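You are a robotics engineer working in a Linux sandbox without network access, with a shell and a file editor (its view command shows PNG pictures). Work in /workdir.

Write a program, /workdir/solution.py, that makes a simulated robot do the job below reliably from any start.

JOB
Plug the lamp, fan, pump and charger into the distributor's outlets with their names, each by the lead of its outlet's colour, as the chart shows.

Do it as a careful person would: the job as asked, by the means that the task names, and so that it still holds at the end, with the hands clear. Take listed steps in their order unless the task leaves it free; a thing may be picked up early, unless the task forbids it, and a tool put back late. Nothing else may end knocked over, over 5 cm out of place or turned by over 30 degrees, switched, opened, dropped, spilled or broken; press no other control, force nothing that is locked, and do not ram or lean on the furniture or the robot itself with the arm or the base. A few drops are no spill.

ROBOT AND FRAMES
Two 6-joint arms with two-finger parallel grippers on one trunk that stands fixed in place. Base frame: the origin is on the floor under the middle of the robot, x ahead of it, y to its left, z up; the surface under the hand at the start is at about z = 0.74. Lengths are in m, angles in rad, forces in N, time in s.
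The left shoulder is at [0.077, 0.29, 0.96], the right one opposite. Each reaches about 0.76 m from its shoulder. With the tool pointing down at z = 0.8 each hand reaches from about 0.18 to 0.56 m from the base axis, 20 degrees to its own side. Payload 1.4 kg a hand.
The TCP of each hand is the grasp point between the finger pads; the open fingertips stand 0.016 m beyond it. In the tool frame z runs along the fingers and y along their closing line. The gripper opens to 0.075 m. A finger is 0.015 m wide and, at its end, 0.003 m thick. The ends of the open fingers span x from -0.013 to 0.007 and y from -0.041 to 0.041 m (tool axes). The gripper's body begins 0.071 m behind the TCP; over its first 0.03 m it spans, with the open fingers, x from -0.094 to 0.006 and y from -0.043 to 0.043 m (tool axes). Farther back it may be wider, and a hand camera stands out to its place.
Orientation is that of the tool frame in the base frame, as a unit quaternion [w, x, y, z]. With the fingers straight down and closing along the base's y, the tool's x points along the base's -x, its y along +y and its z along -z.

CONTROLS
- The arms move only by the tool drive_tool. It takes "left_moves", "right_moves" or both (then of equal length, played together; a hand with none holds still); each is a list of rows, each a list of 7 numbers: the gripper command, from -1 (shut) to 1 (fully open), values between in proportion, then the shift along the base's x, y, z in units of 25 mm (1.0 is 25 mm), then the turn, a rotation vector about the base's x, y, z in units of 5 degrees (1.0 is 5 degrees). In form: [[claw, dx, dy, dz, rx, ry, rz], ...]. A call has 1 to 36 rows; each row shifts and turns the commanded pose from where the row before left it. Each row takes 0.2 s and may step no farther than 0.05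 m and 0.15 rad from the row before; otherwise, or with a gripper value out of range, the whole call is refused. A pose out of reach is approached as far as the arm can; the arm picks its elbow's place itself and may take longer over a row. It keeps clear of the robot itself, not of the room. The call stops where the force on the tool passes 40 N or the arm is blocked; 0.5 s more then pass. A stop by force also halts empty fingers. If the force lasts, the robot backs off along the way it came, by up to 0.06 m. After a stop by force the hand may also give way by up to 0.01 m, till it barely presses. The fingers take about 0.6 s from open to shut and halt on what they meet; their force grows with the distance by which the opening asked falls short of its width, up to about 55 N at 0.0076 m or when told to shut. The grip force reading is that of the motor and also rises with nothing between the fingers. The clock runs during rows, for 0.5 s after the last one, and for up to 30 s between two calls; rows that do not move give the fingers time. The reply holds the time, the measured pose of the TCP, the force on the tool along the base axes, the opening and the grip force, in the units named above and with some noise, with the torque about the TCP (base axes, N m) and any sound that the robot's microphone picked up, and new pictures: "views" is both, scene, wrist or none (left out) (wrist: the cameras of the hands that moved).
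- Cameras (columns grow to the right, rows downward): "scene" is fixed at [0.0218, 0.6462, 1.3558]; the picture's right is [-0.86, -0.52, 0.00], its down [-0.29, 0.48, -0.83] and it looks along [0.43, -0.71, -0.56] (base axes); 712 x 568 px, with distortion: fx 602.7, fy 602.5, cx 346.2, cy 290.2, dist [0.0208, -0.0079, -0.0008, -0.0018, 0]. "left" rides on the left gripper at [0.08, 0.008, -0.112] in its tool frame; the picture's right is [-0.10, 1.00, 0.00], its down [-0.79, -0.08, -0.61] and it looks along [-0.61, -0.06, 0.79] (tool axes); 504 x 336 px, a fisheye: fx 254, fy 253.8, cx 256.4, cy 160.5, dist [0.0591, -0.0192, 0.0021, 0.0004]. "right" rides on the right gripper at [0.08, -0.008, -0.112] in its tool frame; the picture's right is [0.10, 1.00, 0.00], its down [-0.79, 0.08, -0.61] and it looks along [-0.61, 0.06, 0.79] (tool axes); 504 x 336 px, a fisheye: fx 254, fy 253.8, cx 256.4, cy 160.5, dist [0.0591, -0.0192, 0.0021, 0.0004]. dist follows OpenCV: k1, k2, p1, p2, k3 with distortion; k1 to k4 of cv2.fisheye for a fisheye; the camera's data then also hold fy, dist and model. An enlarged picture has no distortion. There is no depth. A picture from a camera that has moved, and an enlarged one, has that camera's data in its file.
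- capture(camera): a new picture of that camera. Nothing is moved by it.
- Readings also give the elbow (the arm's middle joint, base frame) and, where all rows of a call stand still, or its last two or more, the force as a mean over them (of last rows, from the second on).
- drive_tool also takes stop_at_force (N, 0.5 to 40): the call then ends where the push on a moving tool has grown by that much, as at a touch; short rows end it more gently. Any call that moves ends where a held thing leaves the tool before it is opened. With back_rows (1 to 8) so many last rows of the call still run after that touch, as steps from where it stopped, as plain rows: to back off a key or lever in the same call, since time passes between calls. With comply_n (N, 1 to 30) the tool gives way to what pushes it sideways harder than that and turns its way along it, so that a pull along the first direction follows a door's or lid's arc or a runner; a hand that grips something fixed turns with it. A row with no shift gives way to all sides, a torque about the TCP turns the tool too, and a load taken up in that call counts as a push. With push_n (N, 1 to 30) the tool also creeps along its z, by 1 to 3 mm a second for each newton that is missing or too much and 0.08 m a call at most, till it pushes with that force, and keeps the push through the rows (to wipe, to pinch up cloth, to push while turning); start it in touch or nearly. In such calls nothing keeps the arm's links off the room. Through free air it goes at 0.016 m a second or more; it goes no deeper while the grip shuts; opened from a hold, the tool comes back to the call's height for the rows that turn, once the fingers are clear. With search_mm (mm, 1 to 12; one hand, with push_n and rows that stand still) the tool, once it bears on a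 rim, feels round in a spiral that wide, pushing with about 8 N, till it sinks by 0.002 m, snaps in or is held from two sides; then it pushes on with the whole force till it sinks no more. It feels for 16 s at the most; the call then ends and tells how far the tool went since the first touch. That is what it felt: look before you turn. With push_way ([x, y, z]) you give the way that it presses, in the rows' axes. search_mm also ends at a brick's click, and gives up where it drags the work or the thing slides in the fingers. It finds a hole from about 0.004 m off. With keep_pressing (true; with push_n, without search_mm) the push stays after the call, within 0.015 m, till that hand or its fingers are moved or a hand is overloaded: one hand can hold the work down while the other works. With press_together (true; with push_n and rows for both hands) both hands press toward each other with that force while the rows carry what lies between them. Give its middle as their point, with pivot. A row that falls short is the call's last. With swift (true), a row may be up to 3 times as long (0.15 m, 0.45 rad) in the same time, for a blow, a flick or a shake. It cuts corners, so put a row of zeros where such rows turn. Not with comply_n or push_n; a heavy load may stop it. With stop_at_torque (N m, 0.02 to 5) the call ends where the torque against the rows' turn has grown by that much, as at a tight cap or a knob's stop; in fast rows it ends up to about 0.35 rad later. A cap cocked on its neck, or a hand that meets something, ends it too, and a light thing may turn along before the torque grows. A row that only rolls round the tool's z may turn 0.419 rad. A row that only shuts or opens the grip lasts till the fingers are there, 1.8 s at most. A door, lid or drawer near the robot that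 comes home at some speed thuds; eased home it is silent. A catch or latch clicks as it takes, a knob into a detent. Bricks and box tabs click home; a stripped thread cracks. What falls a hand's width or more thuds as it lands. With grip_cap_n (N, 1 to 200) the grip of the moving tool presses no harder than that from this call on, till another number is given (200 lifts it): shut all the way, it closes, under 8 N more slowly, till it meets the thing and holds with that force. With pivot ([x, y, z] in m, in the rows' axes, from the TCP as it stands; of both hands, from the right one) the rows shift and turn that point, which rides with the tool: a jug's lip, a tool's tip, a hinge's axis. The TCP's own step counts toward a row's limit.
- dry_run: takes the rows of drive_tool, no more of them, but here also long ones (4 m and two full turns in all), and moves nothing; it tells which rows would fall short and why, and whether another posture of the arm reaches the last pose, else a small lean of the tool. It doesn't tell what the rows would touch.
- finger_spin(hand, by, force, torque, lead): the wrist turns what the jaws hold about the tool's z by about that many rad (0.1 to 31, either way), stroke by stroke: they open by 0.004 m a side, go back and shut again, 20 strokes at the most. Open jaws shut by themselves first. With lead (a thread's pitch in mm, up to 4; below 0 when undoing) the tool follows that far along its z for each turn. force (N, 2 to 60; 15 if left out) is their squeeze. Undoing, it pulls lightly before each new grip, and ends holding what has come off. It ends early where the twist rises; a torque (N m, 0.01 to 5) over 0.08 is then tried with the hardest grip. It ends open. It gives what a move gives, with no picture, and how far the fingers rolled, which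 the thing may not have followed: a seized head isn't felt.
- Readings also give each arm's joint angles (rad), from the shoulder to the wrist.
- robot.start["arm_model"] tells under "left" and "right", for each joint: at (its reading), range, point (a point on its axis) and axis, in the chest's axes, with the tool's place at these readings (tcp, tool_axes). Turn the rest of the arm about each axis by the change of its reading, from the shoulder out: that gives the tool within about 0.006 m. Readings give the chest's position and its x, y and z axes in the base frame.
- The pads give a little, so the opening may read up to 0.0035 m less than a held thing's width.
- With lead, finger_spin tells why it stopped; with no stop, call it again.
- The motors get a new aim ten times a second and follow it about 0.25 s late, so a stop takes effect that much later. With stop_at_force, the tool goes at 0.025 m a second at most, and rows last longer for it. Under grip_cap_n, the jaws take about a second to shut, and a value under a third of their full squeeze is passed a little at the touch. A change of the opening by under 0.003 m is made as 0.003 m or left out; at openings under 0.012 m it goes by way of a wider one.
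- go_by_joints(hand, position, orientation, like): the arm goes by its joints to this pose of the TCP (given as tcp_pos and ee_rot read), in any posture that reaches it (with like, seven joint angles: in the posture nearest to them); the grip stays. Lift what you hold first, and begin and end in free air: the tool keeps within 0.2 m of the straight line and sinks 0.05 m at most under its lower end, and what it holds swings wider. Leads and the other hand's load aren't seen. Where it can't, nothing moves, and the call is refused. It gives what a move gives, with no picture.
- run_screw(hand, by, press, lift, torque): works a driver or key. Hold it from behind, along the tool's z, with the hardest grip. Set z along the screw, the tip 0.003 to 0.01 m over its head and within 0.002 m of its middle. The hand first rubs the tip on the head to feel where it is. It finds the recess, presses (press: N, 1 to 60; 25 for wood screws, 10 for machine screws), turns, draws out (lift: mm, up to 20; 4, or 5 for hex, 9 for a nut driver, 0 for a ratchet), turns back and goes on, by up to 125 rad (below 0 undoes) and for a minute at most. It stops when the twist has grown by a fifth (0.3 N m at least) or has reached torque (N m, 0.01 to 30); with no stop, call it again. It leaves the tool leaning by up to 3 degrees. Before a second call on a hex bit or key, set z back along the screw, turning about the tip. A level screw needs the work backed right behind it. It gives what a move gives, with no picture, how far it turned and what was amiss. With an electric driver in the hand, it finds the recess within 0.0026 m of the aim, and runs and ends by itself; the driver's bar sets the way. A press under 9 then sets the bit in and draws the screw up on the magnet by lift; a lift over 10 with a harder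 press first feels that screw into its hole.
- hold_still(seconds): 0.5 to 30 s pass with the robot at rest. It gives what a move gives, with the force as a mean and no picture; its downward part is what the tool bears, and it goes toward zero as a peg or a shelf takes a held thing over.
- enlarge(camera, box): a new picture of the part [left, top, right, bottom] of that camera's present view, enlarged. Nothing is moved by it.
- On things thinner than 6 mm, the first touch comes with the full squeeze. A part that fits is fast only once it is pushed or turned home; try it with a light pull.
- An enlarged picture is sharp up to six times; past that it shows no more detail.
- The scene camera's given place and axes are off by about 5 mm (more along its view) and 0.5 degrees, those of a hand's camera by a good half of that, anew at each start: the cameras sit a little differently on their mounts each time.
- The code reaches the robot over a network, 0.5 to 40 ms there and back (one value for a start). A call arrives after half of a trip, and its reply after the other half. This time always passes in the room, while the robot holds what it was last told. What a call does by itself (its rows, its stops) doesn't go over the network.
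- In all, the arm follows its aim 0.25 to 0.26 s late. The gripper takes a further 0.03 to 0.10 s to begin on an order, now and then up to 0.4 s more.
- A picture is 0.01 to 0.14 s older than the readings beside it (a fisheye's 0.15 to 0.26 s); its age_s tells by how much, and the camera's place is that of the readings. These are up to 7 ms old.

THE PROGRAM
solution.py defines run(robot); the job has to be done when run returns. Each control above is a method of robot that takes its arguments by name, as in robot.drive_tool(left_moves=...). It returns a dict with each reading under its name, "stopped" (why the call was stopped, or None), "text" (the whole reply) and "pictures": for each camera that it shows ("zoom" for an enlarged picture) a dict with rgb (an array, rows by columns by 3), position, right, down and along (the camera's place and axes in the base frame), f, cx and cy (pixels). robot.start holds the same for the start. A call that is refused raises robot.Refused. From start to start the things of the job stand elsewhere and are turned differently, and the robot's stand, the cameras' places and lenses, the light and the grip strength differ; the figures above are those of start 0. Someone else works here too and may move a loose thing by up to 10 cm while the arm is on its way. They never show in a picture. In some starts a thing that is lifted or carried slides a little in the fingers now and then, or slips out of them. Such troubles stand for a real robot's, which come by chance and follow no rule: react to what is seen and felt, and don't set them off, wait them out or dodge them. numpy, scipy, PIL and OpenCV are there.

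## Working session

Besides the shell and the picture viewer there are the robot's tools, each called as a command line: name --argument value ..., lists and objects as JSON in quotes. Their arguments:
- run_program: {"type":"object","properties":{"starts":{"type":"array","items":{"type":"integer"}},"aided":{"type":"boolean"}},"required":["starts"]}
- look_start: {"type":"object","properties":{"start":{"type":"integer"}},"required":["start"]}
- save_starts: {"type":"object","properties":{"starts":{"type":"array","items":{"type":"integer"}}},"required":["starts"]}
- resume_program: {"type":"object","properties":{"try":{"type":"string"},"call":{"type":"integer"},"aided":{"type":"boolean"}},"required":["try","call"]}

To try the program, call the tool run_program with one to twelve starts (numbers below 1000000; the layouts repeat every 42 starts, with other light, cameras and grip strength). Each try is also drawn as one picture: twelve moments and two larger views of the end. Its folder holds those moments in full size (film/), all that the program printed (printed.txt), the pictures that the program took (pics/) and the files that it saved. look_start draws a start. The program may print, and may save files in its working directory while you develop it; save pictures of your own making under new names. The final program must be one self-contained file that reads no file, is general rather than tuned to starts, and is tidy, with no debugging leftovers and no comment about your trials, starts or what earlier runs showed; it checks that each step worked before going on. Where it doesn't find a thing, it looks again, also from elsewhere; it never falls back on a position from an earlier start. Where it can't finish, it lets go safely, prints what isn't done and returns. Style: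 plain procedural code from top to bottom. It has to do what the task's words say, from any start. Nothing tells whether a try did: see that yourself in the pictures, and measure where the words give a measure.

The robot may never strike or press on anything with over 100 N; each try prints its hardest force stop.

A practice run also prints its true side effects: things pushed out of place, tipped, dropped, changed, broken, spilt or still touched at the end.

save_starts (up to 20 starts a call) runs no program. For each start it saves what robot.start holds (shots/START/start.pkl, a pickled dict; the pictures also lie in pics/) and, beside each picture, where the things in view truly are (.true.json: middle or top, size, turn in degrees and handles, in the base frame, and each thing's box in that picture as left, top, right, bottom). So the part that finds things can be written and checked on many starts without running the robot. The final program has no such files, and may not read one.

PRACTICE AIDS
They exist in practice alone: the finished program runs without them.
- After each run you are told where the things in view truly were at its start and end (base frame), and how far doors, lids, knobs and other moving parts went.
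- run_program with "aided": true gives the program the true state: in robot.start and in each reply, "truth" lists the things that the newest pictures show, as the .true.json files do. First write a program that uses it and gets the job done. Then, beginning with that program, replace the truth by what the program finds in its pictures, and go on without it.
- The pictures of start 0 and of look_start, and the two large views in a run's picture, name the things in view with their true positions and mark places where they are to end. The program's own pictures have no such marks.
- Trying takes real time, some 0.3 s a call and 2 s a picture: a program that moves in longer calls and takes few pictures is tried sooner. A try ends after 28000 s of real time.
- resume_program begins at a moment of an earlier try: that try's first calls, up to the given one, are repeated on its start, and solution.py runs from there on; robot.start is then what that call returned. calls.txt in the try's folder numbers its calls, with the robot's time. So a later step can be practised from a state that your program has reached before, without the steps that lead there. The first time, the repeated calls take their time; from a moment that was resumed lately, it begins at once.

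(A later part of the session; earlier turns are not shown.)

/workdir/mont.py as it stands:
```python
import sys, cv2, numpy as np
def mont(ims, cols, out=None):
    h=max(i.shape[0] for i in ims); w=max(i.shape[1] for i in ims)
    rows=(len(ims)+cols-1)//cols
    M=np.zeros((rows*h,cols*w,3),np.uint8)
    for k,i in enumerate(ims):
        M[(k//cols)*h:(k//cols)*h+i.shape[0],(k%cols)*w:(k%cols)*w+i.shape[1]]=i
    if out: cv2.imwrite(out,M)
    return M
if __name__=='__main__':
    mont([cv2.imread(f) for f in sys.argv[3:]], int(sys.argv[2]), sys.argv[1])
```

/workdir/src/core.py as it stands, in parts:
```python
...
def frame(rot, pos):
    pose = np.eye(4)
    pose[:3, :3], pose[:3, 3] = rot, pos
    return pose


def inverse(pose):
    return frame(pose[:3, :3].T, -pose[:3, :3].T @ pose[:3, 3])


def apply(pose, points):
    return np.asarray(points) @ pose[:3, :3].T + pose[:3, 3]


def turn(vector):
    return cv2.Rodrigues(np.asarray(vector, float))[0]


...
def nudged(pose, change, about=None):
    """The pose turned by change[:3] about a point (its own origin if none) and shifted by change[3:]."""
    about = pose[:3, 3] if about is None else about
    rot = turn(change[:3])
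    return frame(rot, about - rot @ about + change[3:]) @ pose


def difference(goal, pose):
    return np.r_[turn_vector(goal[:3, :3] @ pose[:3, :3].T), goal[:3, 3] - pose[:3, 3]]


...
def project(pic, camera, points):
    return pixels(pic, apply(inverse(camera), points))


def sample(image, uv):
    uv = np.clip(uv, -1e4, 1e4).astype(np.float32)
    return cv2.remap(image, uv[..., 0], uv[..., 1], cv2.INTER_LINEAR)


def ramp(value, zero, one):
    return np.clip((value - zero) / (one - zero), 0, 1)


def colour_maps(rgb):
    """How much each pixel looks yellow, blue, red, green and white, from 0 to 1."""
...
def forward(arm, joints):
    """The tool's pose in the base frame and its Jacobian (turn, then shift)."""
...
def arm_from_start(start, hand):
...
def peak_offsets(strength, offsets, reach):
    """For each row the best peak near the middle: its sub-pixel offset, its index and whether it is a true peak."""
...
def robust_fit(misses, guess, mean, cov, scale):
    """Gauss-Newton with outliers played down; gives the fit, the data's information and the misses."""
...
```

resume_program --try "runs/007_start0" --call 18 --aided true

```text
start 0: the program ran to its end; ended at 39 s after 5 calls; force stops 0; side effects: fan lead green a is still touched; picture: runs/008_start0/film.png
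truly, at the start (base frame, m): yellow lead middle [0.409, -0.166, 0.743]; yellow plug middle [0.395, -0.298, 0.747], turned -176.0 degrees; yellow plug middle [0.439, -0.295, 0.747], turned -176.0 degrees; green lead middle [0.422, 0.208, 0.743]; green plug middle [0.39, 0.337, 0.747], turned 4.0 degrees; green plug middle [0.435, 0.34, 0.747], turned 4.0 degrees; blue lead middle [0.379, 0.08, 0.743]; blue plug middle [0.298, 0.185, 0.747], turned 28.0 degrees; blue plug middle [0.337, 0.206, 0.747], turned 28.0 degrees; red lead middle [0.301, -0.037, 0.743]; red plug middle [0.29, -0.17, 0.747], turned -175.0 degrees; red plug middle [0.335, -0.166, 0.747], turned -175.0 degrees; walnut wedge middle [0.457, 0.455, 0.751], turned 0.0 degrees
truly, at the end (base frame, m): yellow lead middle [0.409, -0.166, 0.743]; yellow plug middle [0.395, -0.298, 0.747], turned -176.0 degrees; yellow plug middle [0.439, -0.295, 0.747], turned -176.0 degrees; green lead middle [0.409, 0.169, 0.765]; green plug middle [0.444, 0.18, 0.794], turned -90.0 degrees; green plug middle [0.433, 0.335, 0.747], turned -4.0 degrees; blue lead middle [0.379, 0.08, 0.743]; blue plug middle [0.298, 0.185, 0.747], turned 28.0 degrees; blue plug middle [0.338, 0.206, 0.747], turned 28.0 degrees; red lead middle [0.301, -0.037, 0.743]; red plug middle [0.29, -0.17, 0.747], turned -175.0 degrees; red plug middle [0.335, -0.166, 0.747], turned -175.0 degrees; walnut wedge middle [0.457, 0.455, 0.751], turned 0.0 degrees; walnut wedge middle [0.547, 0.455, 0.751], turned 0.0 degrees; white shelf strip middle [0.5, 0.53, 0.776], turned 0.0 degrees; wiring chart middle [0.799, 0.084, 0.887], turned -82.0 degrees
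['stopped', 'text', 'time', 'left_tcp_pos', 'left_ee_rot', 'left_force', 'left_wrist_torque', 'left_grip_width', 'left_gripper_force', 'left_joint angles', 'left_elbow', 'right_tcp_pos', 'right_ee_rot', 'right_force', 'right_wrist_torque', 'right_grip_width', 'right_gripper_force', 'right_joint angles', 'right_elbow', 'chest position', 'chest axes', '6.20 times; it has an f, cx and cy of its own', 'truth', 'pictures', 'arm_model']
33.2 [0.4598, 0.1833, 0.7944] [0.019, -0.011, 1.0, -0.017] [-10.9, -1.7, 1.9] None ['the left tool went since the first touch: [0.005, 0.0004, 0.0062]']
      TRUE [0.463, 0.181, 0.782] -92.0 75
35.8 [0.4641, 0.1826, 0.7991] [-0.056, -0.014, 0.998, -0.013] [-17.9, 0.8, 4.2] None []
      TRUE [0.464, 0.181, 0.786] -92.0 67
38.7 [0.4514, 0.1793, 0.8167] [-0.164, -0.041, 0.986, 0.002] [0.8, -0.9, 0.0] stopped in row 10 (left hand): the arm was blocked (hand on something outside); the commanded pose is now the measured one ['stops so far: 1', 'stopped in row 10 (left hand): the arm was blocked (hand on something outside); the commanded pose is now the measured one']
      TRUE [0.442, 0.18, 0.795] -90.0 53
```

```bash
cd /workdir; rm -f v/*.png; cat > src/plug.py <<'E'


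# ---------------------------------------------------------------- measuring a plug

PIN_TIP, BODY_FRONT = 0.027, 0.015


def plug_shapes(rounding=0.002):
    """Surface points of a plug's body and of its cord sleeve; x runs from the body's middle to the pin."""
    ways = np.array([[x, y, z] for x in range(-2, 3) for y in range(-2, 3) for z in range(-2, 3)
                     if max(abs(x), abs(y), abs(z)) == 2], float)
    ways /= np.linalg.norm(ways, axis=1, keepdims=True)
    corners = np.array([[x, y, z] for x in (-1, 1) for y in (-1, 1) for z in (-1, 1)])
    inner = np.array([BODY_FRONT, 0.007, 0.007]) - rounding
    body = np.array([c * inner + rounding * w for c in corners for w in ways if (c * w >= 0).all()])
    angles = np.arange(16) * np.pi / 8
    sleeve = np.array([[x, r * np.cos(a), r * np.sin(a)] for x, r in ((-0.015, 0.005), (-0.025, 0.003)) for a in angles])
    return body, sleeve


PLUG_SHAPES = plug_shapes()


def plug_outline(pic, plug):
    """Points of the plug (its own axes) that form its outline in the picture, with inward normals."""
    hulls = []
    for shape in PLUG_SHAPES:
        uv = project(pic, pic["camera"], apply(plug, shape)).astype(np.float32)
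        order = cv2.convexHull(uv, returnPoints=False)[:, 0]
        hulls.append((shape[order], uv[order]))
    per_mm = pic["f"] / np.linalg.norm(plug[:3, 3] - pic["camera"][:3, 3]) / 1000
    points, normals = [], []
    for (shape, uv), (_, other) in zip(hulls, hulls[::-1]):
        side = np.roll(uv, -1, 0) - uv
        length = np.linalg.norm(side, axis=1)
        ends = np.cumsum(length)
        for place in np.arange(0, ends[-1], max(per_mm, 1.0)):
            i = int(np.searchsorted(ends, place, side="right"))
            share = 1 - (ends[i] - place) / length[i]
            point = shape[i] + share * (shape[(i + 1) % len(shape)] - shape[i])
            covered = cv2.pointPolygonTest(other, tuple(map(float, uv[i] + share * side[i])), True) > -per_mm
            if not covered and point[0] > -0.0235:
                normal = np.array([-side[i, 1], side[i, 0]]) / length[i]
                points.append(point)
                normals.append(normal * np.sign(normal @ (uv.mean(0) - uv[i])))
    return np.array(points).reshape(-1, 3), np.array(normals).reshape(-1, 2), per_mm


def find_outline(pic, plug, colour, reach_mm):
    """Looks across the plug's expected outline for where its colour ends."""
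    points, normal, per_mm = plug_outline(pic, plug)
    uv = project(pic, pic["camera"], apply(plug, points))
    reach = max(2.0, reach_mm * per_mm)
    offsets = np.arange(-reach - 2, reach + 2.01, 0.5)
    across = uv[:, None] + offsets[None, :, None] * normal[:, None]
    along = np.stack([-normal[:, 1], normal[:, 0]], 1)
    tint = np.array([[.5, .5, -1], [-.5, -.5, 1], [1, -.7, -.3], [-.5, 1, -.5]], np.float32)[colour]
    image = pic["rgb"].astype(np.float32) @ tint
    value = sum(sample(image, across + k * along[:, None]) for k in (-1, 0, 1)) / 3
    hue = sample(np.ascontiguousarray(pic["maps"][..., colour]), across)
    strength = (value[:, 6:-2] - value[:, 2:-6]) * (0.2 + ramp(hue[:, 8:] - hue[:, :-8], 0.0, 0.3))
    offset, index, found = peak_offsets(strength, offsets[4:-4], reach)
    found &= (strength[np.arange(len(uv)), index] > 7) & ((uv > 3) & (uv < np.array(image.shape[::-1]) - 4)).all(1)
    return points[found], (uv + offset[:, None] * normal)[found], normal[found], per_mm, len(uv)


def fit_plug(pics, colour, plug, cov, reaches=(4, 2, 1, 0.7)):
    """Lays the plug's outline on the pictures; gives its pose, the covariance and the share of outline that fits."""
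    change, information, share = np.zeros(6), 0, 0.0
    for reach in reaches:
        found = [find_outline(pic, nudged(plug, change), colour, reach) for pic in pics]

        def misses(guess):
            return np.concatenate([
                ((project(pic, pic["camera"], apply(nudged(plug, guess), points)) - uv) * normal).sum(1)
                / np.hypot(0.5, 0.12 * per_mm) for pic, (points, uv, normal, per_mm, _) in zip(pics, found)])

        change, information, miss = robust_fit(misses, change, np.zeros(6), cov, 1.2 + 2.5 * (reach - 0.7))
        share = (abs(miss) < 2).sum() / max(1, sum(f[4] for f in found))
    return nudged(plug, change), np.linalg.inv(information + np.linalg.inv(cov)), share
E
cat > show.py <<'E'
import sys,pickle,numpy as np,cv2,glob
for f in ('core','plug'): exec(open(f'/workdir/src/{f}.py').read(),globals())
from mont import mont
def log(s): print(s)
def up(p): return p['rgb'][::-1,::-1,::-1].copy()
def drawplug(p,P,k=1,im=None):
    if im is None: im=cv2.resize(p['rgb'][...,::-1],None,fx=k,fy=k)
    pts=plug_outline(p,P)[0]
    for a in project(p,p['camera'],apply(P,np.r_[pts,[[0.027,0,0]]])): cv2.circle(im,(int((a[0]+.5)*k),int((a[1]+.5)*k)),1,(255,0,255),-1)
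    return im
E
cat > t1.py <<'E'
from show import *
ims=[]
for run,org in (('006',[0.485,0.010,0.74]),('007',[0.485,0.010,0.74])):
  D=pickle.load(open(f'runs/{run}_start0/log.pkl','rb'))
  for k,d in enumerate(D):
    if len(d['pics'])<2: continue
    p=d['pics'][1]; p['maps']=colour_maps(p['rgb'])
    t=[t for t in d['truth'] if t['name']=='green plug' and abs(t['centre'][0]-0.435)>0.003][0]
    R=turn([0,0,np.radians(t['yaw']+90)]); P=frame(R,np.array(t['centre'])-org-R[:,0]*0.001)
    Q,cov,sh=fit_plug([p],3,P,np.diag([0.05]*3+[0.005]*3)**2)
    e=difference(Q,P); L=inverse(d['T'])@Q
    print(run,k,'share %.2f'%sh,np.degrees(e[:3]).round(1),(e[3:]*1e3).round(1),'sd',np.degrees(np.sqrt(np.diag(cov))[:3]).round(1),(np.sqrt(np.diag(cov))[3:]*1e3).round(1),'tip in tool',(apply(L,[0.027,0,0])*1e3).round(1),L[:3,0].round(3))
    if run=='007': ims.append(drawplug(p,Q))
mont(ims[:6],3,'v/a.png')
# stiffness
st=pickle.load(open('shots/0/start.pkl','rb')); arm=arm_from_start(st,'left')
q=np.array([0.26, 0.717, 1.616, 0.635, 1.576, 0.291]); T,J=forward(arm,q)
L=open('runs/007_start0/printed.txt').read()
T0=nudged(D[-1]['T'],np.zeros(6))
print(J.T@np.r_[0.03,-0.11,0.03,-7.69,0.84,6.33])
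E
python3 t1.py
```

```text
006 2 share 0.81 [3.1 0.2 0.3] [-1.7  1.4  0.8] sd [1.5 0.6 0.2] [0.  0.8 0.9] tip in tool [-21.6   5.9  78.8] [-0.958  0.011  0.286]
006 3 share 0.70 [ 1.2 -0.2  0.3] [-1.   2.4  0.1] sd [0.6 0.6 0.2] [0.1 0.4 0.3] tip in tool [-32.8   5.7  42.8] [-0.946  0.009  0.324]
006 4 share 0.70 [1.  1.  0.4] [-0.7  3.6 -0.8] sd [0.6 0.5 0.2] [0.  0.4 0.3] tip in tool [-38.8   5.1  28.8] [-0.945  0.009  0.327]
006 5 share 0.47 [3.7 0.7 3.1] [-0.3  6.2 -2.7] sd [1.2 0.9 0.3] [0.  1.2 0.9] tip in tool [-40.2   0.6  29.6] [-0.959  0.037  0.28 ]
006 6 share 0.54 [5.4 2.  2.8] [-1.   7.2 -3. ] sd [1.1 0.8 0.3] [0.  1.  0.7] tip in tool [-41.8   0.9  30.7] [-0.967  0.043  0.249]
006 8 share 0.51 [-0.  -2.9  2.6] [ 6.3  0.2 -2.2] sd [0.8 1.2 0.3] [1.1 0.1 0.8] tip in tool [-40.4   0.8  29.3] [-0.956  0.035  0.291]
006 9 share 0.49 [ 1.3 -4.8  1.7] [ 6.7 -0.1 -3.5] sd [0.7 1.1 0.3] [1.  0.1 0.7] tip in tool [-41.6   0.5  30.1] [-0.963  0.031  0.266]
006 10 share 0.51 [ 0.8 -4.2  1.7] [ 6.6  0.2 -3.3] sd [0.9 1.3 0.3] [1.1 0.1 0.8] tip in tool [-41.3   0.6  30.2] [-0.961  0.027  0.276]
006 11 share 0.49 [ 1.7 -4.1  1.7] [ 6.7  0.  -3.9] sd [0.7 1.1 0.2] [1.  0.1 0.7] tip in tool [-41.7   0.5  30.3] [-0.962  0.028  0.27 ]
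007 2 share 0.76 [ 2.7 -0.   0.3] [-1.2  2.  -0.1] sd [1.3 0.6 0.2] [0.  0.7 0.8] tip in tool [-21.1   2.1  70.4] [-0.954  0.013  0.298]
007 3 share 0.70 [2.  0.5 0.2] [-0.7  4.4 -1.6] sd [0.5 0.6 0.2] [0.  0.4 0.3] tip in tool [-34.8   2.3  27.2] [-0.953  0.004  0.303]
007 4 share 0.57 [-1.4 -2.4  1.4] [-0.3  1.   1.3] sd [0.7 0.6 0.2] [0.  0.7 0.5] tip in tool [-31.5   0.1  24.8] [-0.931  0.011  0.366]
007 5 share 0.56 [ 0.4 -1.3  1.3] [-0.6  1.   1. ] sd [1.6 0.8 0.3] [0.  0.8 0.6] tip in tool [-31.9   0.7  24.7] [-0.941  0.016  0.338]
007 6 share 0.47 [-0.3  0.1  0.9] [ 1.8 -0.3 -0.2] sd [0.7 0.9 0.3] [0.7 0.1 0.5] tip in tool [-32.8   0.7  25.3] [-0.937  0.017  0.349]
007 7 share 0.44 [-0.1 -1.2  1.2] [ 3.3  0.5 -0.3] sd [0.8 0.9 0.3] [0.8 0.1 0.6] tip in tool [-34.1   1.   26.2] [-0.944  0.023  0.328]
007 8 share 0.47 [-0.7 -0.5  0.3] [ 2.5  0.5 -0.6] sd [0.7 0.9 0.3] [0.8 0.1 0.6] tip in tool [-33.7   0.7  25.8] [-0.942  0.011  0.334]
[ 0.5404362  -1.27459667  1.34516729  1.76783346 -0.22125677 -0.01299998]
```

View /workdir/v/a.png

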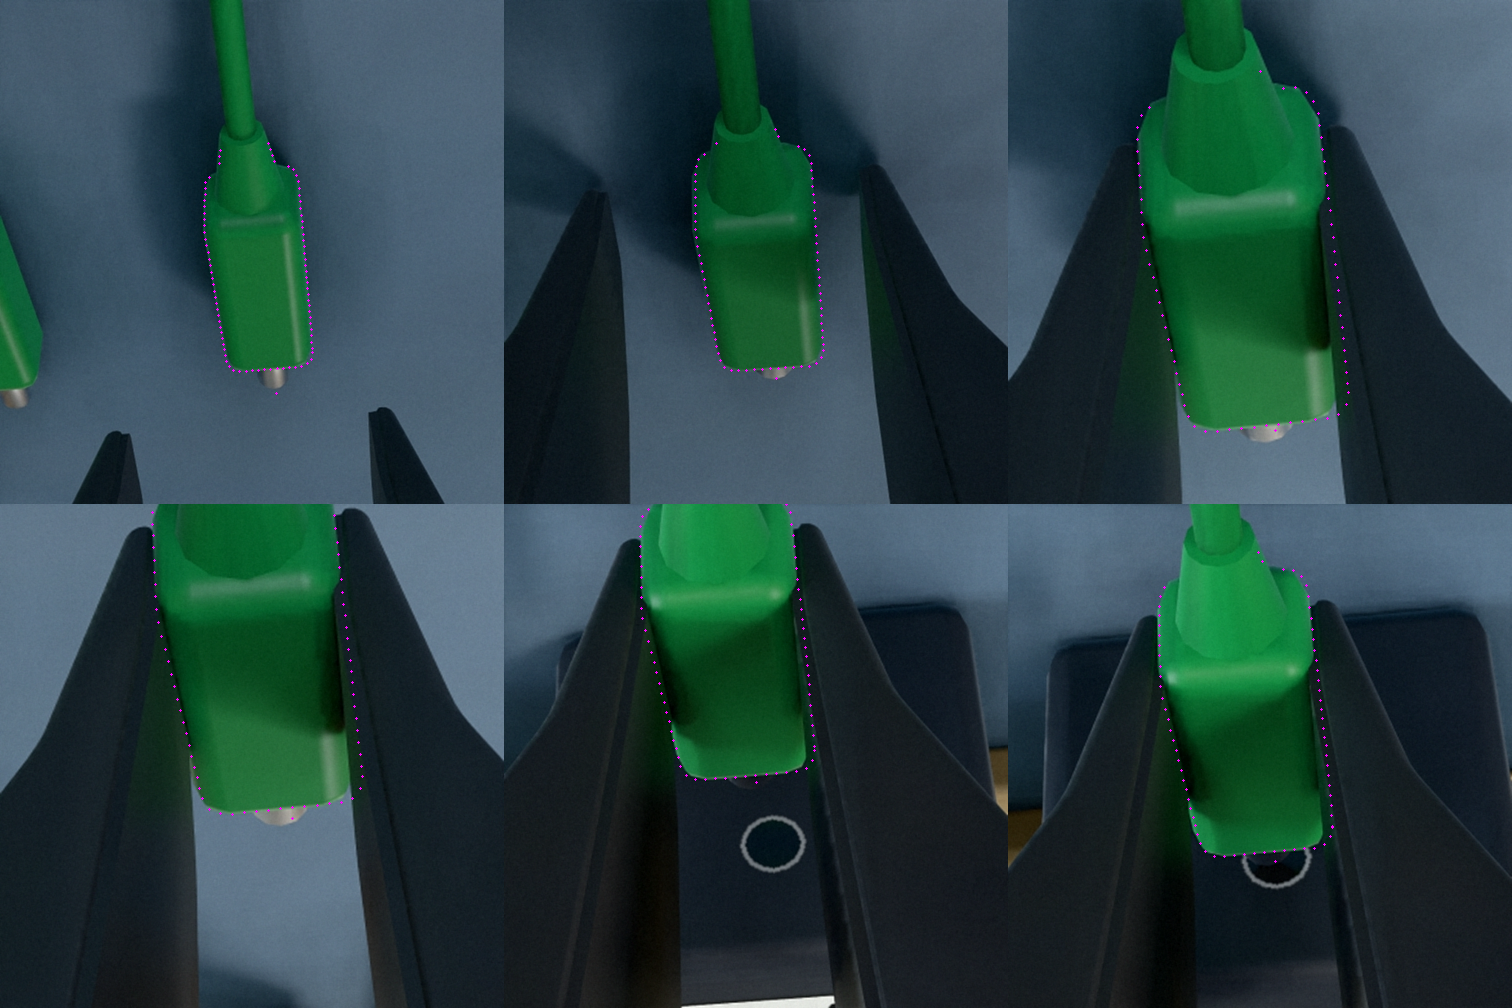

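```bash
cd /workdir; ls; wc -l src/*; cat src/core.py
```

```text
cal1.pkl
cal1.py
cal2.pkl
cal2.py
cal3.py
geo.py
loc.py
mont.py
pics
runs
shots
show.py
solution.py
src
start0
stats.py
t1.py
top.py
v
  363 src/core.py
   47 src/exp1.py
   80 src/plug.py
  490 total
import cv2
import numpy as np
from scipy.spatial.transform import Rotation

HANDS = ("left", "right")
COLOURS = ("yellow", "blue", "red", "green")
WHITE, METAL = 4, 5
TABLE_Z = 0.74
SOCKET_Z, TOP_Z = 0.036, 0.0522
JOINTS = [0, 1, 3, 4, 5, 6]


# ---------------------------------------------------------------- poses and cameras

def frame(rot, pos):
    pose = np.eye(4)
    pose[:3, :3], pose[:3, 3] = rot, pos
    return pose


def inverse(pose):
    return frame(pose[:3, :3].T, -pose[:3, :3].T @ pose[:3, 3])


def apply(pose, points):
    return np.asarray(points) @ pose[:3, :3].T + pose[:3, 3]


def turn(vector):
    return cv2.Rodrigues(np.asarray(vector, float))[0]


def turn_vector(rot):
    return Rotation.from_matrix(rot).as_rotvec()


def nudged(pose, change, about=None):
    """The pose turned by change[:3] about a point (its own origin if none) and shifted by change[3:]."""
    about = pose[:3, 3] if about is None else about
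    rot = turn(change[:3])
    return frame(rot, about - rot @ about + change[3:]) @ pose


def difference(goal, pose):
    return np.r_[turn_vector(goal[:3, :3] @ pose[:3, :3].T), goal[:3, 3] - pose[:3, 3]]


def tool_pose(pos, heading, lean):
    """Fingers down and leaning ahead by lean; the side away from the camera faces heading."""
    return frame(turn([0, 0, heading]) @ turn([0, np.pi - lean, 0]), pos)


def camera_pose(pic):
    axes = np.array([pic["right"], pic["down"], pic["along"]]).T
    return frame(Rotation.from_matrix(axes).as_matrix(), pic["position"])


def pixels(pic, points):
    """Where points given in the camera's own axes lie in its picture."""
    dist = pic.get("dist")
    if pic.get("model") == "fisheye":
        radius = np.hypot(points[..., 0], points[..., 1]) + 1e-9
        angle = np.arctan2(radius, points[..., 2])
        scale = angle * np.polyval(np.r_[dist[::-1], 1], angle ** 2) / radius
        x, y = points[..., 0] * scale, points[..., 1] * scale
    else:
        depth = np.maximum(points[..., 2], 1e-4)
        x, y = points[..., 0] / depth, points[..., 1] / depth
        if dist is not None:
            r2 = np.minimum(x * x + y * y, 1.5)
            scale = 1 + dist[0] * r2 + dist[1] * r2 ** 2 + dist[4] * r2 ** 3
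            x, y = (x * scale + 2 * dist[2] * x * y + dist[3] * (r2 + 2 * x * x),
                    y * scale + dist[2] * (r2 + 2 * y * y) + 2 * dist[3] * x * y)
    return np.stack([pic["f"] * x + pic["cx"], pic.get("fy", pic["f"]) * y + pic["cy"]], -1)


def project(pic, camera, points):
    return pixels(pic, apply(inverse(camera), points))


def sample(image, uv):
    uv = np.clip(uv, -1e4, 1e4).astype(np.float32)
    return cv2.remap(image, uv[..., 0], uv[..., 1], cv2.INTER_LINEAR)


def ramp(value, zero, one):
    return np.clip((value - zero) / (one - zero), 0, 1)


def colour_maps(rgb):
    """How much each pixel looks yellow, blue, red, green and white, from 0 to 1."""
    image = cv2.GaussianBlur(rgb.astype(np.float32), (0, 0), 0.7) + 8
    r, b = np.log(image[..., 0] / image[..., 1]), np.log(image[..., 2] / image[..., 1])
    return np.stack([
        ramp(b, -0.5, -0.9) * ramp(r, -0.3, -0.1) * ramp(r, 0.4, 0.3),
        ramp(b, 0.38, 0.55) * ramp(r, -0.5, -0.9) * ramp(image[..., 2], 50, 80),
        ramp(r, 0.35, 0.7) * ramp(b, -0.55, -0.35),
        ramp(b, -0.1, -0.4) * ramp(r, -0.4, -0.9),
        ramp(image.min(2), 50, 110) * ramp(np.hypot(r, b), 0.3, 0.18)], -1)


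# ---------------------------------------------------------------- the arms

def forward(arm, joints):
    """The tool's pose in the base frame and its Jacobian (turn, then shift)."""
    pose, axes, points = np.eye(4), [], []
    for axis, point, angle in zip(arm["axes"], arm["points"], joints - arm["at"]):
        axes.append(pose[:3, :3] @ axis)
        points.append(apply(pose, point))
        rot = turn(axis * angle)
        pose = pose @ frame(rot, point - rot @ point)
    pose = pose @ arm["tool"]
    axes = np.array(axes)
    return pose, np.r_[axes.T, np.cross(axes, pose[:3, 3] - np.array(points)).T]


def arm_from_start(start, hand):
    model = start["arm_model"][hand]
    chest = frame(np.array(start["chest axes"]).T, start["chest position"])
    axes = np.array(model["axis"])[JOINTS] @ chest[:3, :3].T
    tool = frame(Rotation.from_matrix(np.array(model["tool_axes"]).T).as_matrix(), model["tcp"])
    return {"axes": axes / np.linalg.norm(axes, axis=1, keepdims=True),
            "points": apply(chest, np.array(model["point"])[JOINTS]),
            "at": np.array(model["at"])[JOINTS], "range": np.array(model["range"])[JOINTS],
            "tool": chest @ tool, "sightings": [], "grip": 1.0}


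def solve_joints(arm, goal, joints):
    for _ in range(25):
        pose, jacobian = forward(arm, joints)
        miss = difference(goal, pose)
        if np.abs(miss).max() < 3e-4:
            return joints
        step = np.linalg.solve(jacobian.T @ jacobian + 1e-5 * np.eye(6), jacobian.T @ miss)
        joints = joints + step * min(1, 0.6 / np.abs(step).max())
    return None


def read_pose(job, hand):
    w, x, y, z = job["reply"][hand + "_ee_rot"]
    return frame(Rotation.from_quat([x, y, z, w]).as_matrix(), job["reply"][hand + "_tcp_pos"])


def read_joints(job, hand):
    return np.array(job["reply"][hand + "_joint angles"])[JOINTS]


def error_basis(job, hand, joints):
    """How errors of the joints, of the tool's seat and of the arm's foot move the tool (bench axes)."""
    pose, jacobian = forward(job[hand], joints)
    both = np.kron(np.eye(2), job["bench"][:3, :3])
    return np.c_[both @ jacobian * [0.012, 0.012, 0.012, 0.035, 0.035, 0.035],
                 both @ np.kron(np.diag([0.008, 0.003]), pose[:3, :3]),
                 np.diag([0.004, 0.004, 0.012, 0.01, 0.01, 0.006])]


def error_covariance(a, b):
    apart = ((a["joints"][:, None] - b["joints"][None]) ** 2).sum(2)
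    wide = np.kron(np.exp(-apart / 0.8), np.diag([0.008] * 3 + [0.0015] * 3) ** 2)
    near = np.kron(np.exp(-apart / 0.01), np.diag([0.004] * 3 + [0.0007] * 3) ** 2)
    return a["basis"] @ b["basis"].T + wide + near


def expected_error(job, hand, joints):
    """The tool's true pose less its reading at this posture, with its covariance, from the sightings."""
    here = {"joints": joints[None], "basis": error_basis(job, hand, joints)}
    play = np.diag([0.003] * 3 + [0.0005] * 3) ** 2
    prior = error_covariance(here, here) + play
    seen = job[hand]["sightings"]
    if not seen:
        return np.zeros(6), prior
    past = {"joints": np.array([s["joints"] for s in seen]), "basis": np.concatenate([s["basis"] for s in seen])}
    among = error_covariance(past, past)
    for i, s in enumerate(seen):
        among[6 * i:6 * i + 6, 6 * i:6 * i + 6] += s["cov"] + play
    across = error_covariance(past, here)
    gain = np.linalg.solve(among, across).T
    return gain @ np.concatenate([s["error"] for s in seen]), prior - gain @ across


def true_pose(job, hand):
    return nudged(job["bench"] @ read_pose(job, hand), expected_error(job, hand, read_joints(job, hand))[0])


def reading_for(job, hand, goal, joints):
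    """The reading, and the joint angles, at which the tool truly has this pose on the bench."""
    reading = inverse(job["bench"]) @ nudged(goal, -expected_error(job, hand, joints)[0])
    solved = solve_joints(job[hand], reading, joints)
    if solved is None:
        return reading, None
    reading = inverse(job["bench"]) @ nudged(goal, -expected_error(job, hand, solved)[0])
    return reading, solve_joints(job[hand], reading, solved)


def drive(job, hand, steps, **options):
    grip = job[hand]["grip"]
    rows = [[grip, *(np.asarray(s[3:]) / 0.025), *(np.degrees(s[:3]) / 5)] for s in steps]
    job["reply"] = job["robot"].drive_tool(**{hand + "_moves": [[float(v) for v in r] for r in rows]}, **options)
    return job["reply"]


def straight_steps(change, pace):
    count = int(max(np.linalg.norm(change[3:]) / pace, np.linalg.norm(change[:3]) / 0.12)) + 1
    return [change / count] * count


def set_opening(job, hand, width):
    job[hand]["grip"] = float(np.clip(width / 0.0375 - 1, -1, 1))


# ---------------------------------------------------------------- locating a hand's camera on the bench

def bench_edges(outlets, devices):
    """Points on the outlines of labels and rings: place, way inward, way along and kind."""
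    rows = []

    def label(middle, width, depth, kind):
        for side in (-1, 1):
            for t in np.linspace(-0.4, 0.4, 7):
                rows.append([*(middle + [side * depth / 2, t * width, 0]), -side, 0, 0, 0, 1, 0, kind])
            for t in (-0.25, 0, 0.25):
                rows.append([*(middle + [t * depth, side * width / 2, 0]), 0, -side, 0, 1, 0, 0, kind])

    def ring(y, radius, kind, count):
        for angle in np.arange(count) * 2 * np.pi / count:
            c, s = np.cos(angle), np.sin(angle)
            rows.append([0, y + radius * c, SOCKET_Z + radius * s, 0, -c, -s, 0, -s, c, kind])

    for kind, y in outlets.items():
        label(np.array([0.0142, y, TOP_Z]), 0.0372, 0.0143, kind)
        ring(y, 0.0111, kind, 20)
        ring(y, 0.00355, METAL, 12)
    for y in devices:
        label(np.array([0.0184, y, TOP_Z]), 0.0503, 0.0187, WHITE)
        ring(y, 0.00355, METAL, 16)
    rows = np.array(rows)
    return {"at": rows[:, :3], "inward": rows[:, 3:6], "along": rows[:, 6:9], "kind": rows[:, 9].astype(int)}


def peak_offsets(strength, offsets, reach):
    """For each row the best peak near the middle: its sub-pixel offset, its index and whether it is a true peak."""
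    index = np.argmax((strength * np.exp(-0.5 * (offsets / reach) ** 2))[:, 1:-1], 1) + 1
    rows = np.arange(len(index))
    a, b, c = strength[rows, index - 1], strength[rows, index], strength[rows, index + 1]
    fine = np.clip(0.5 * (a - c) / np.minimum(a - 2 * b + c, -1e-6), -1, 1)
    return offsets[index] + fine * (offsets[1] - offsets[0]), index, (b >= a) & (b >= c)


def find_edges(pic, camera, edges, reach):
    """Looks across each model edge for the true one; gives points, normals and which were found."""
    channels = np.array([[.5, .5, 0], [0, 0, 1], [1, 0, 0], [0, 1, 0], [.33, .34, .33], [.33, .34, .33]])
    kind = edges["kind"]
    uv = project(pic, camera, edges["at"])
    along = project(pic, camera, edges["at"] + 1e-3 * edges["along"]) - uv
    along /= np.linalg.norm(along, axis=1, keepdims=True) + 1e-12
    normal = np.stack([along[:, 1], -along[:, 0]], 1)
    per_mm = (normal * (project(pic, camera, edges["at"] + 1e-3 * edges["inward"]) - uv)).sum(1)
    normal *= np.sign(per_mm)[:, None]
    offsets = np.arange(-reach - 2, reach + 2.01, 0.5)
    across = uv[:, None] + offsets[None, :, None] * normal[:, None]
    image = pic["rgb"].astype(np.float32)
    value = sum((sample(image, across + k * along[:, None]) * channels[kind][:, None]).sum(2) for k in (-1, 0, 1)) / 3
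    step = value[:, 6:-2] - value[:, 2:-6]
    ridge = value[:, 4:-4] - np.maximum(value[:, 8:], value[:, :-8])
    strength = np.where((kind == METAL)[:, None], ridge, step)
    offset, index, found = peak_offsets(strength, offsets[4:-4], reach)
    rows = np.arange(len(kind))
    point = uv + offset[:, None] * normal
    hue = sample(pic["maps"][..., :4], (point + 1.5 * normal)[:, None])[:, 0]
    inside = sample(image, (point + 1.5 * normal)[:, None])[:, 0]
    fits = np.where(kind < WHITE, hue[rows, np.minimum(kind, 3)] > 0.2, inside.min(1) > 0.75 * inside.max(1))
    fits &= (strength[rows, index] > 18) & (value[rows, index] < 0.62 * value[rows, index + 8]) & (abs(per_mm) > 0.25)
    found &= np.where(kind == METAL, (strength[rows, index] > 6) & (abs(per_mm) > 1.3), fits)
    found &= ((uv > 4) & (uv < np.array(image.shape[1::-1]) - 5)).all(1)
    return point, normal, found


def robust_fit(misses, guess, mean, cov, scale):
    """Gauss-Newton with outliers played down; gives the fit, the data's information and the misses."""
    prior = np.linalg.inv(cov)
    for _ in range(4):
        miss = misses(guess)
        jacobian = np.stack([(misses(guess + 1e-5 * e) - miss) / 1e-5 for e in np.eye(len(guess))], 1)
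        weight = 1 / (1 + (miss / scale) ** 2) ** 2
        information = jacobian.T @ (jacobian * weight[:, None])
        guess = guess - np.linalg.solve(information + prior, jacobian.T @ (weight * miss) + prior @ (guess - mean))
    return guess, information, miss


def rough_error(pic, camera, about, edges, mean, cov):
    """A random search for the pose error that lays the model's colours on the picture's."""
    used = (edges["kind"] < METAL) & (np.arange(len(edges["kind"])) % 3 == 0)
    kind, at, inward = edges["kind"][used], edges["at"][used], edges["inward"][used]
    spread, random = np.linalg.cholesky(cov), np.random.default_rng(0)
    trials = random.normal(size=(12000, 6))
    for round_, blur in enumerate((2, 1.5, 1, 1, 0.7, 0.5)):
        maps = cv2.GaussianBlur(pic["maps"], (0, 0), blur)
        maps[[0, -1]], maps[:, [0, -1]] = 0, 0
        errors = mean + trials @ spread.T
        rots = Rotation.from_rotvec(errors[:, :3]).as_matrix()
        contrast = 0
        for points, sign in ((at + 0.002 * inward, 1), (at - 0.005 * inward, -1)):
            moved = (points[None] - about - errors[:, None, 3:]) @ rots + about
            uv = np.clip(np.rint(project(pic, camera, moved)), 0, np.array(maps.shape[1::-1]) - 1).astype(int)
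            contrast = contrast + sign * maps[uv[..., 1], uv[..., 0], kind[None]]
        score = np.maximum(contrast, 0).sum(1) - 0.5 * (trials ** 2).sum(1)
        best = trials[np.argsort(-score)[:30]]
        trials = np.r_[best, best[random.integers(30, size=2500)] + random.normal(size=(2500, 6)) * 0.25 * 0.7 ** round_]
    return mean + spread @ best[0]


def locate(job, hand, pics):
    """Fixes the hand's true pose from pictures taken at its present posture, and learns from it.

    Each picture gets its colour maps and its camera's pose on the bench. Gives the tool's pose.
    """
    joints, reading = read_joints(job, hand), job["bench"] @ read_pose(job, hand)
    about, edges = reading[:3, 3], job["edges"]
    mean, cov = expected_error(job, hand, joints)
    cameras = [job["bench"] @ camera_pose(pic) for pic in pics]
    for pic in pics:
        if "maps" not in pic:
            pic["maps"] = colour_maps(pic["rgb"])
    error = mean
    if np.trace(cov[:3, :3]) > 0.025 ** 2:
        error = rough_error(pics[0], cameras[0], about, edges, mean, cov)
    for reach in (5, 3, 2):
        found = [find_edges(pic, nudged(camera, error, about), edges, reach * np.sqrt(pic["f"] / 254))
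                 for pic, camera in zip(pics, cameras)]

        def misses(change):
            return np.concatenate([
                ((project(pic, nudged(camera, change, about), edges["at"][ok]) - point[ok]) * normal[ok]).sum(1)
                for pic, camera, (point, normal, ok) in zip(pics, cameras, found)])

        error, information, miss = robust_fit(misses, error, mean, cov, max(0.7, reach / 3))
    matched = int((abs(miss) < 1).sum())
    if matched >= 20:
        loose = information + np.linalg.inv(25 * cov)
        alone = mean + np.linalg.solve(loose, (information + np.linalg.inv(cov)) @ (error - mean))
        job[hand]["sightings"].append({"joints": joints, "basis": error_basis(job, hand, joints),
                                       "error": alone, "cov": np.linalg.inv(loose)})
    else:
        error = mean
    for pic, camera in zip(pics, cameras):
        pic["camera"] = nudged(camera, error, about)
    log(f"   locate {hand} n={matched} err={np.round(np.degrees(error[:3]), 1)} {np.round(error[3:] * 1e3, 1)} "
        f"new={np.round(np.degrees((error - mean)[:3]), 1)} {np.round((error - mean)[3:] * 1e3, 1)}")
    return nudged(reading, error)


def enlarge(job, hand, pic, points, margin):
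    """An enlarged picture round these bench points, as the located picture shows them."""
    uv = project(pic, pic["camera"], points)
    middle, half = (uv.min(0) + uv.max(0)) / 2, np.ptp(uv, axis=0).max() / 2 + margin
    size = np.array(pic["rgb"].shape[1::-1])
    half = min(half, size[1] / 2 - 1)
    middle = np.clip(middle, half, size - 1 - half)
    box = [int(round(v)) for v in (*(middle - half), *(middle + half))]
    zoom = job["robot"].enlarge(camera=hand, box=box)["pictures"]["zoom"]
    zoom["maps"] = colour_maps(zoom["rgb"])
    zoom["camera"] = pic["camera"] @ inverse(camera_pose(pic)) @ camera_pose(zoom)
    return zoom
```

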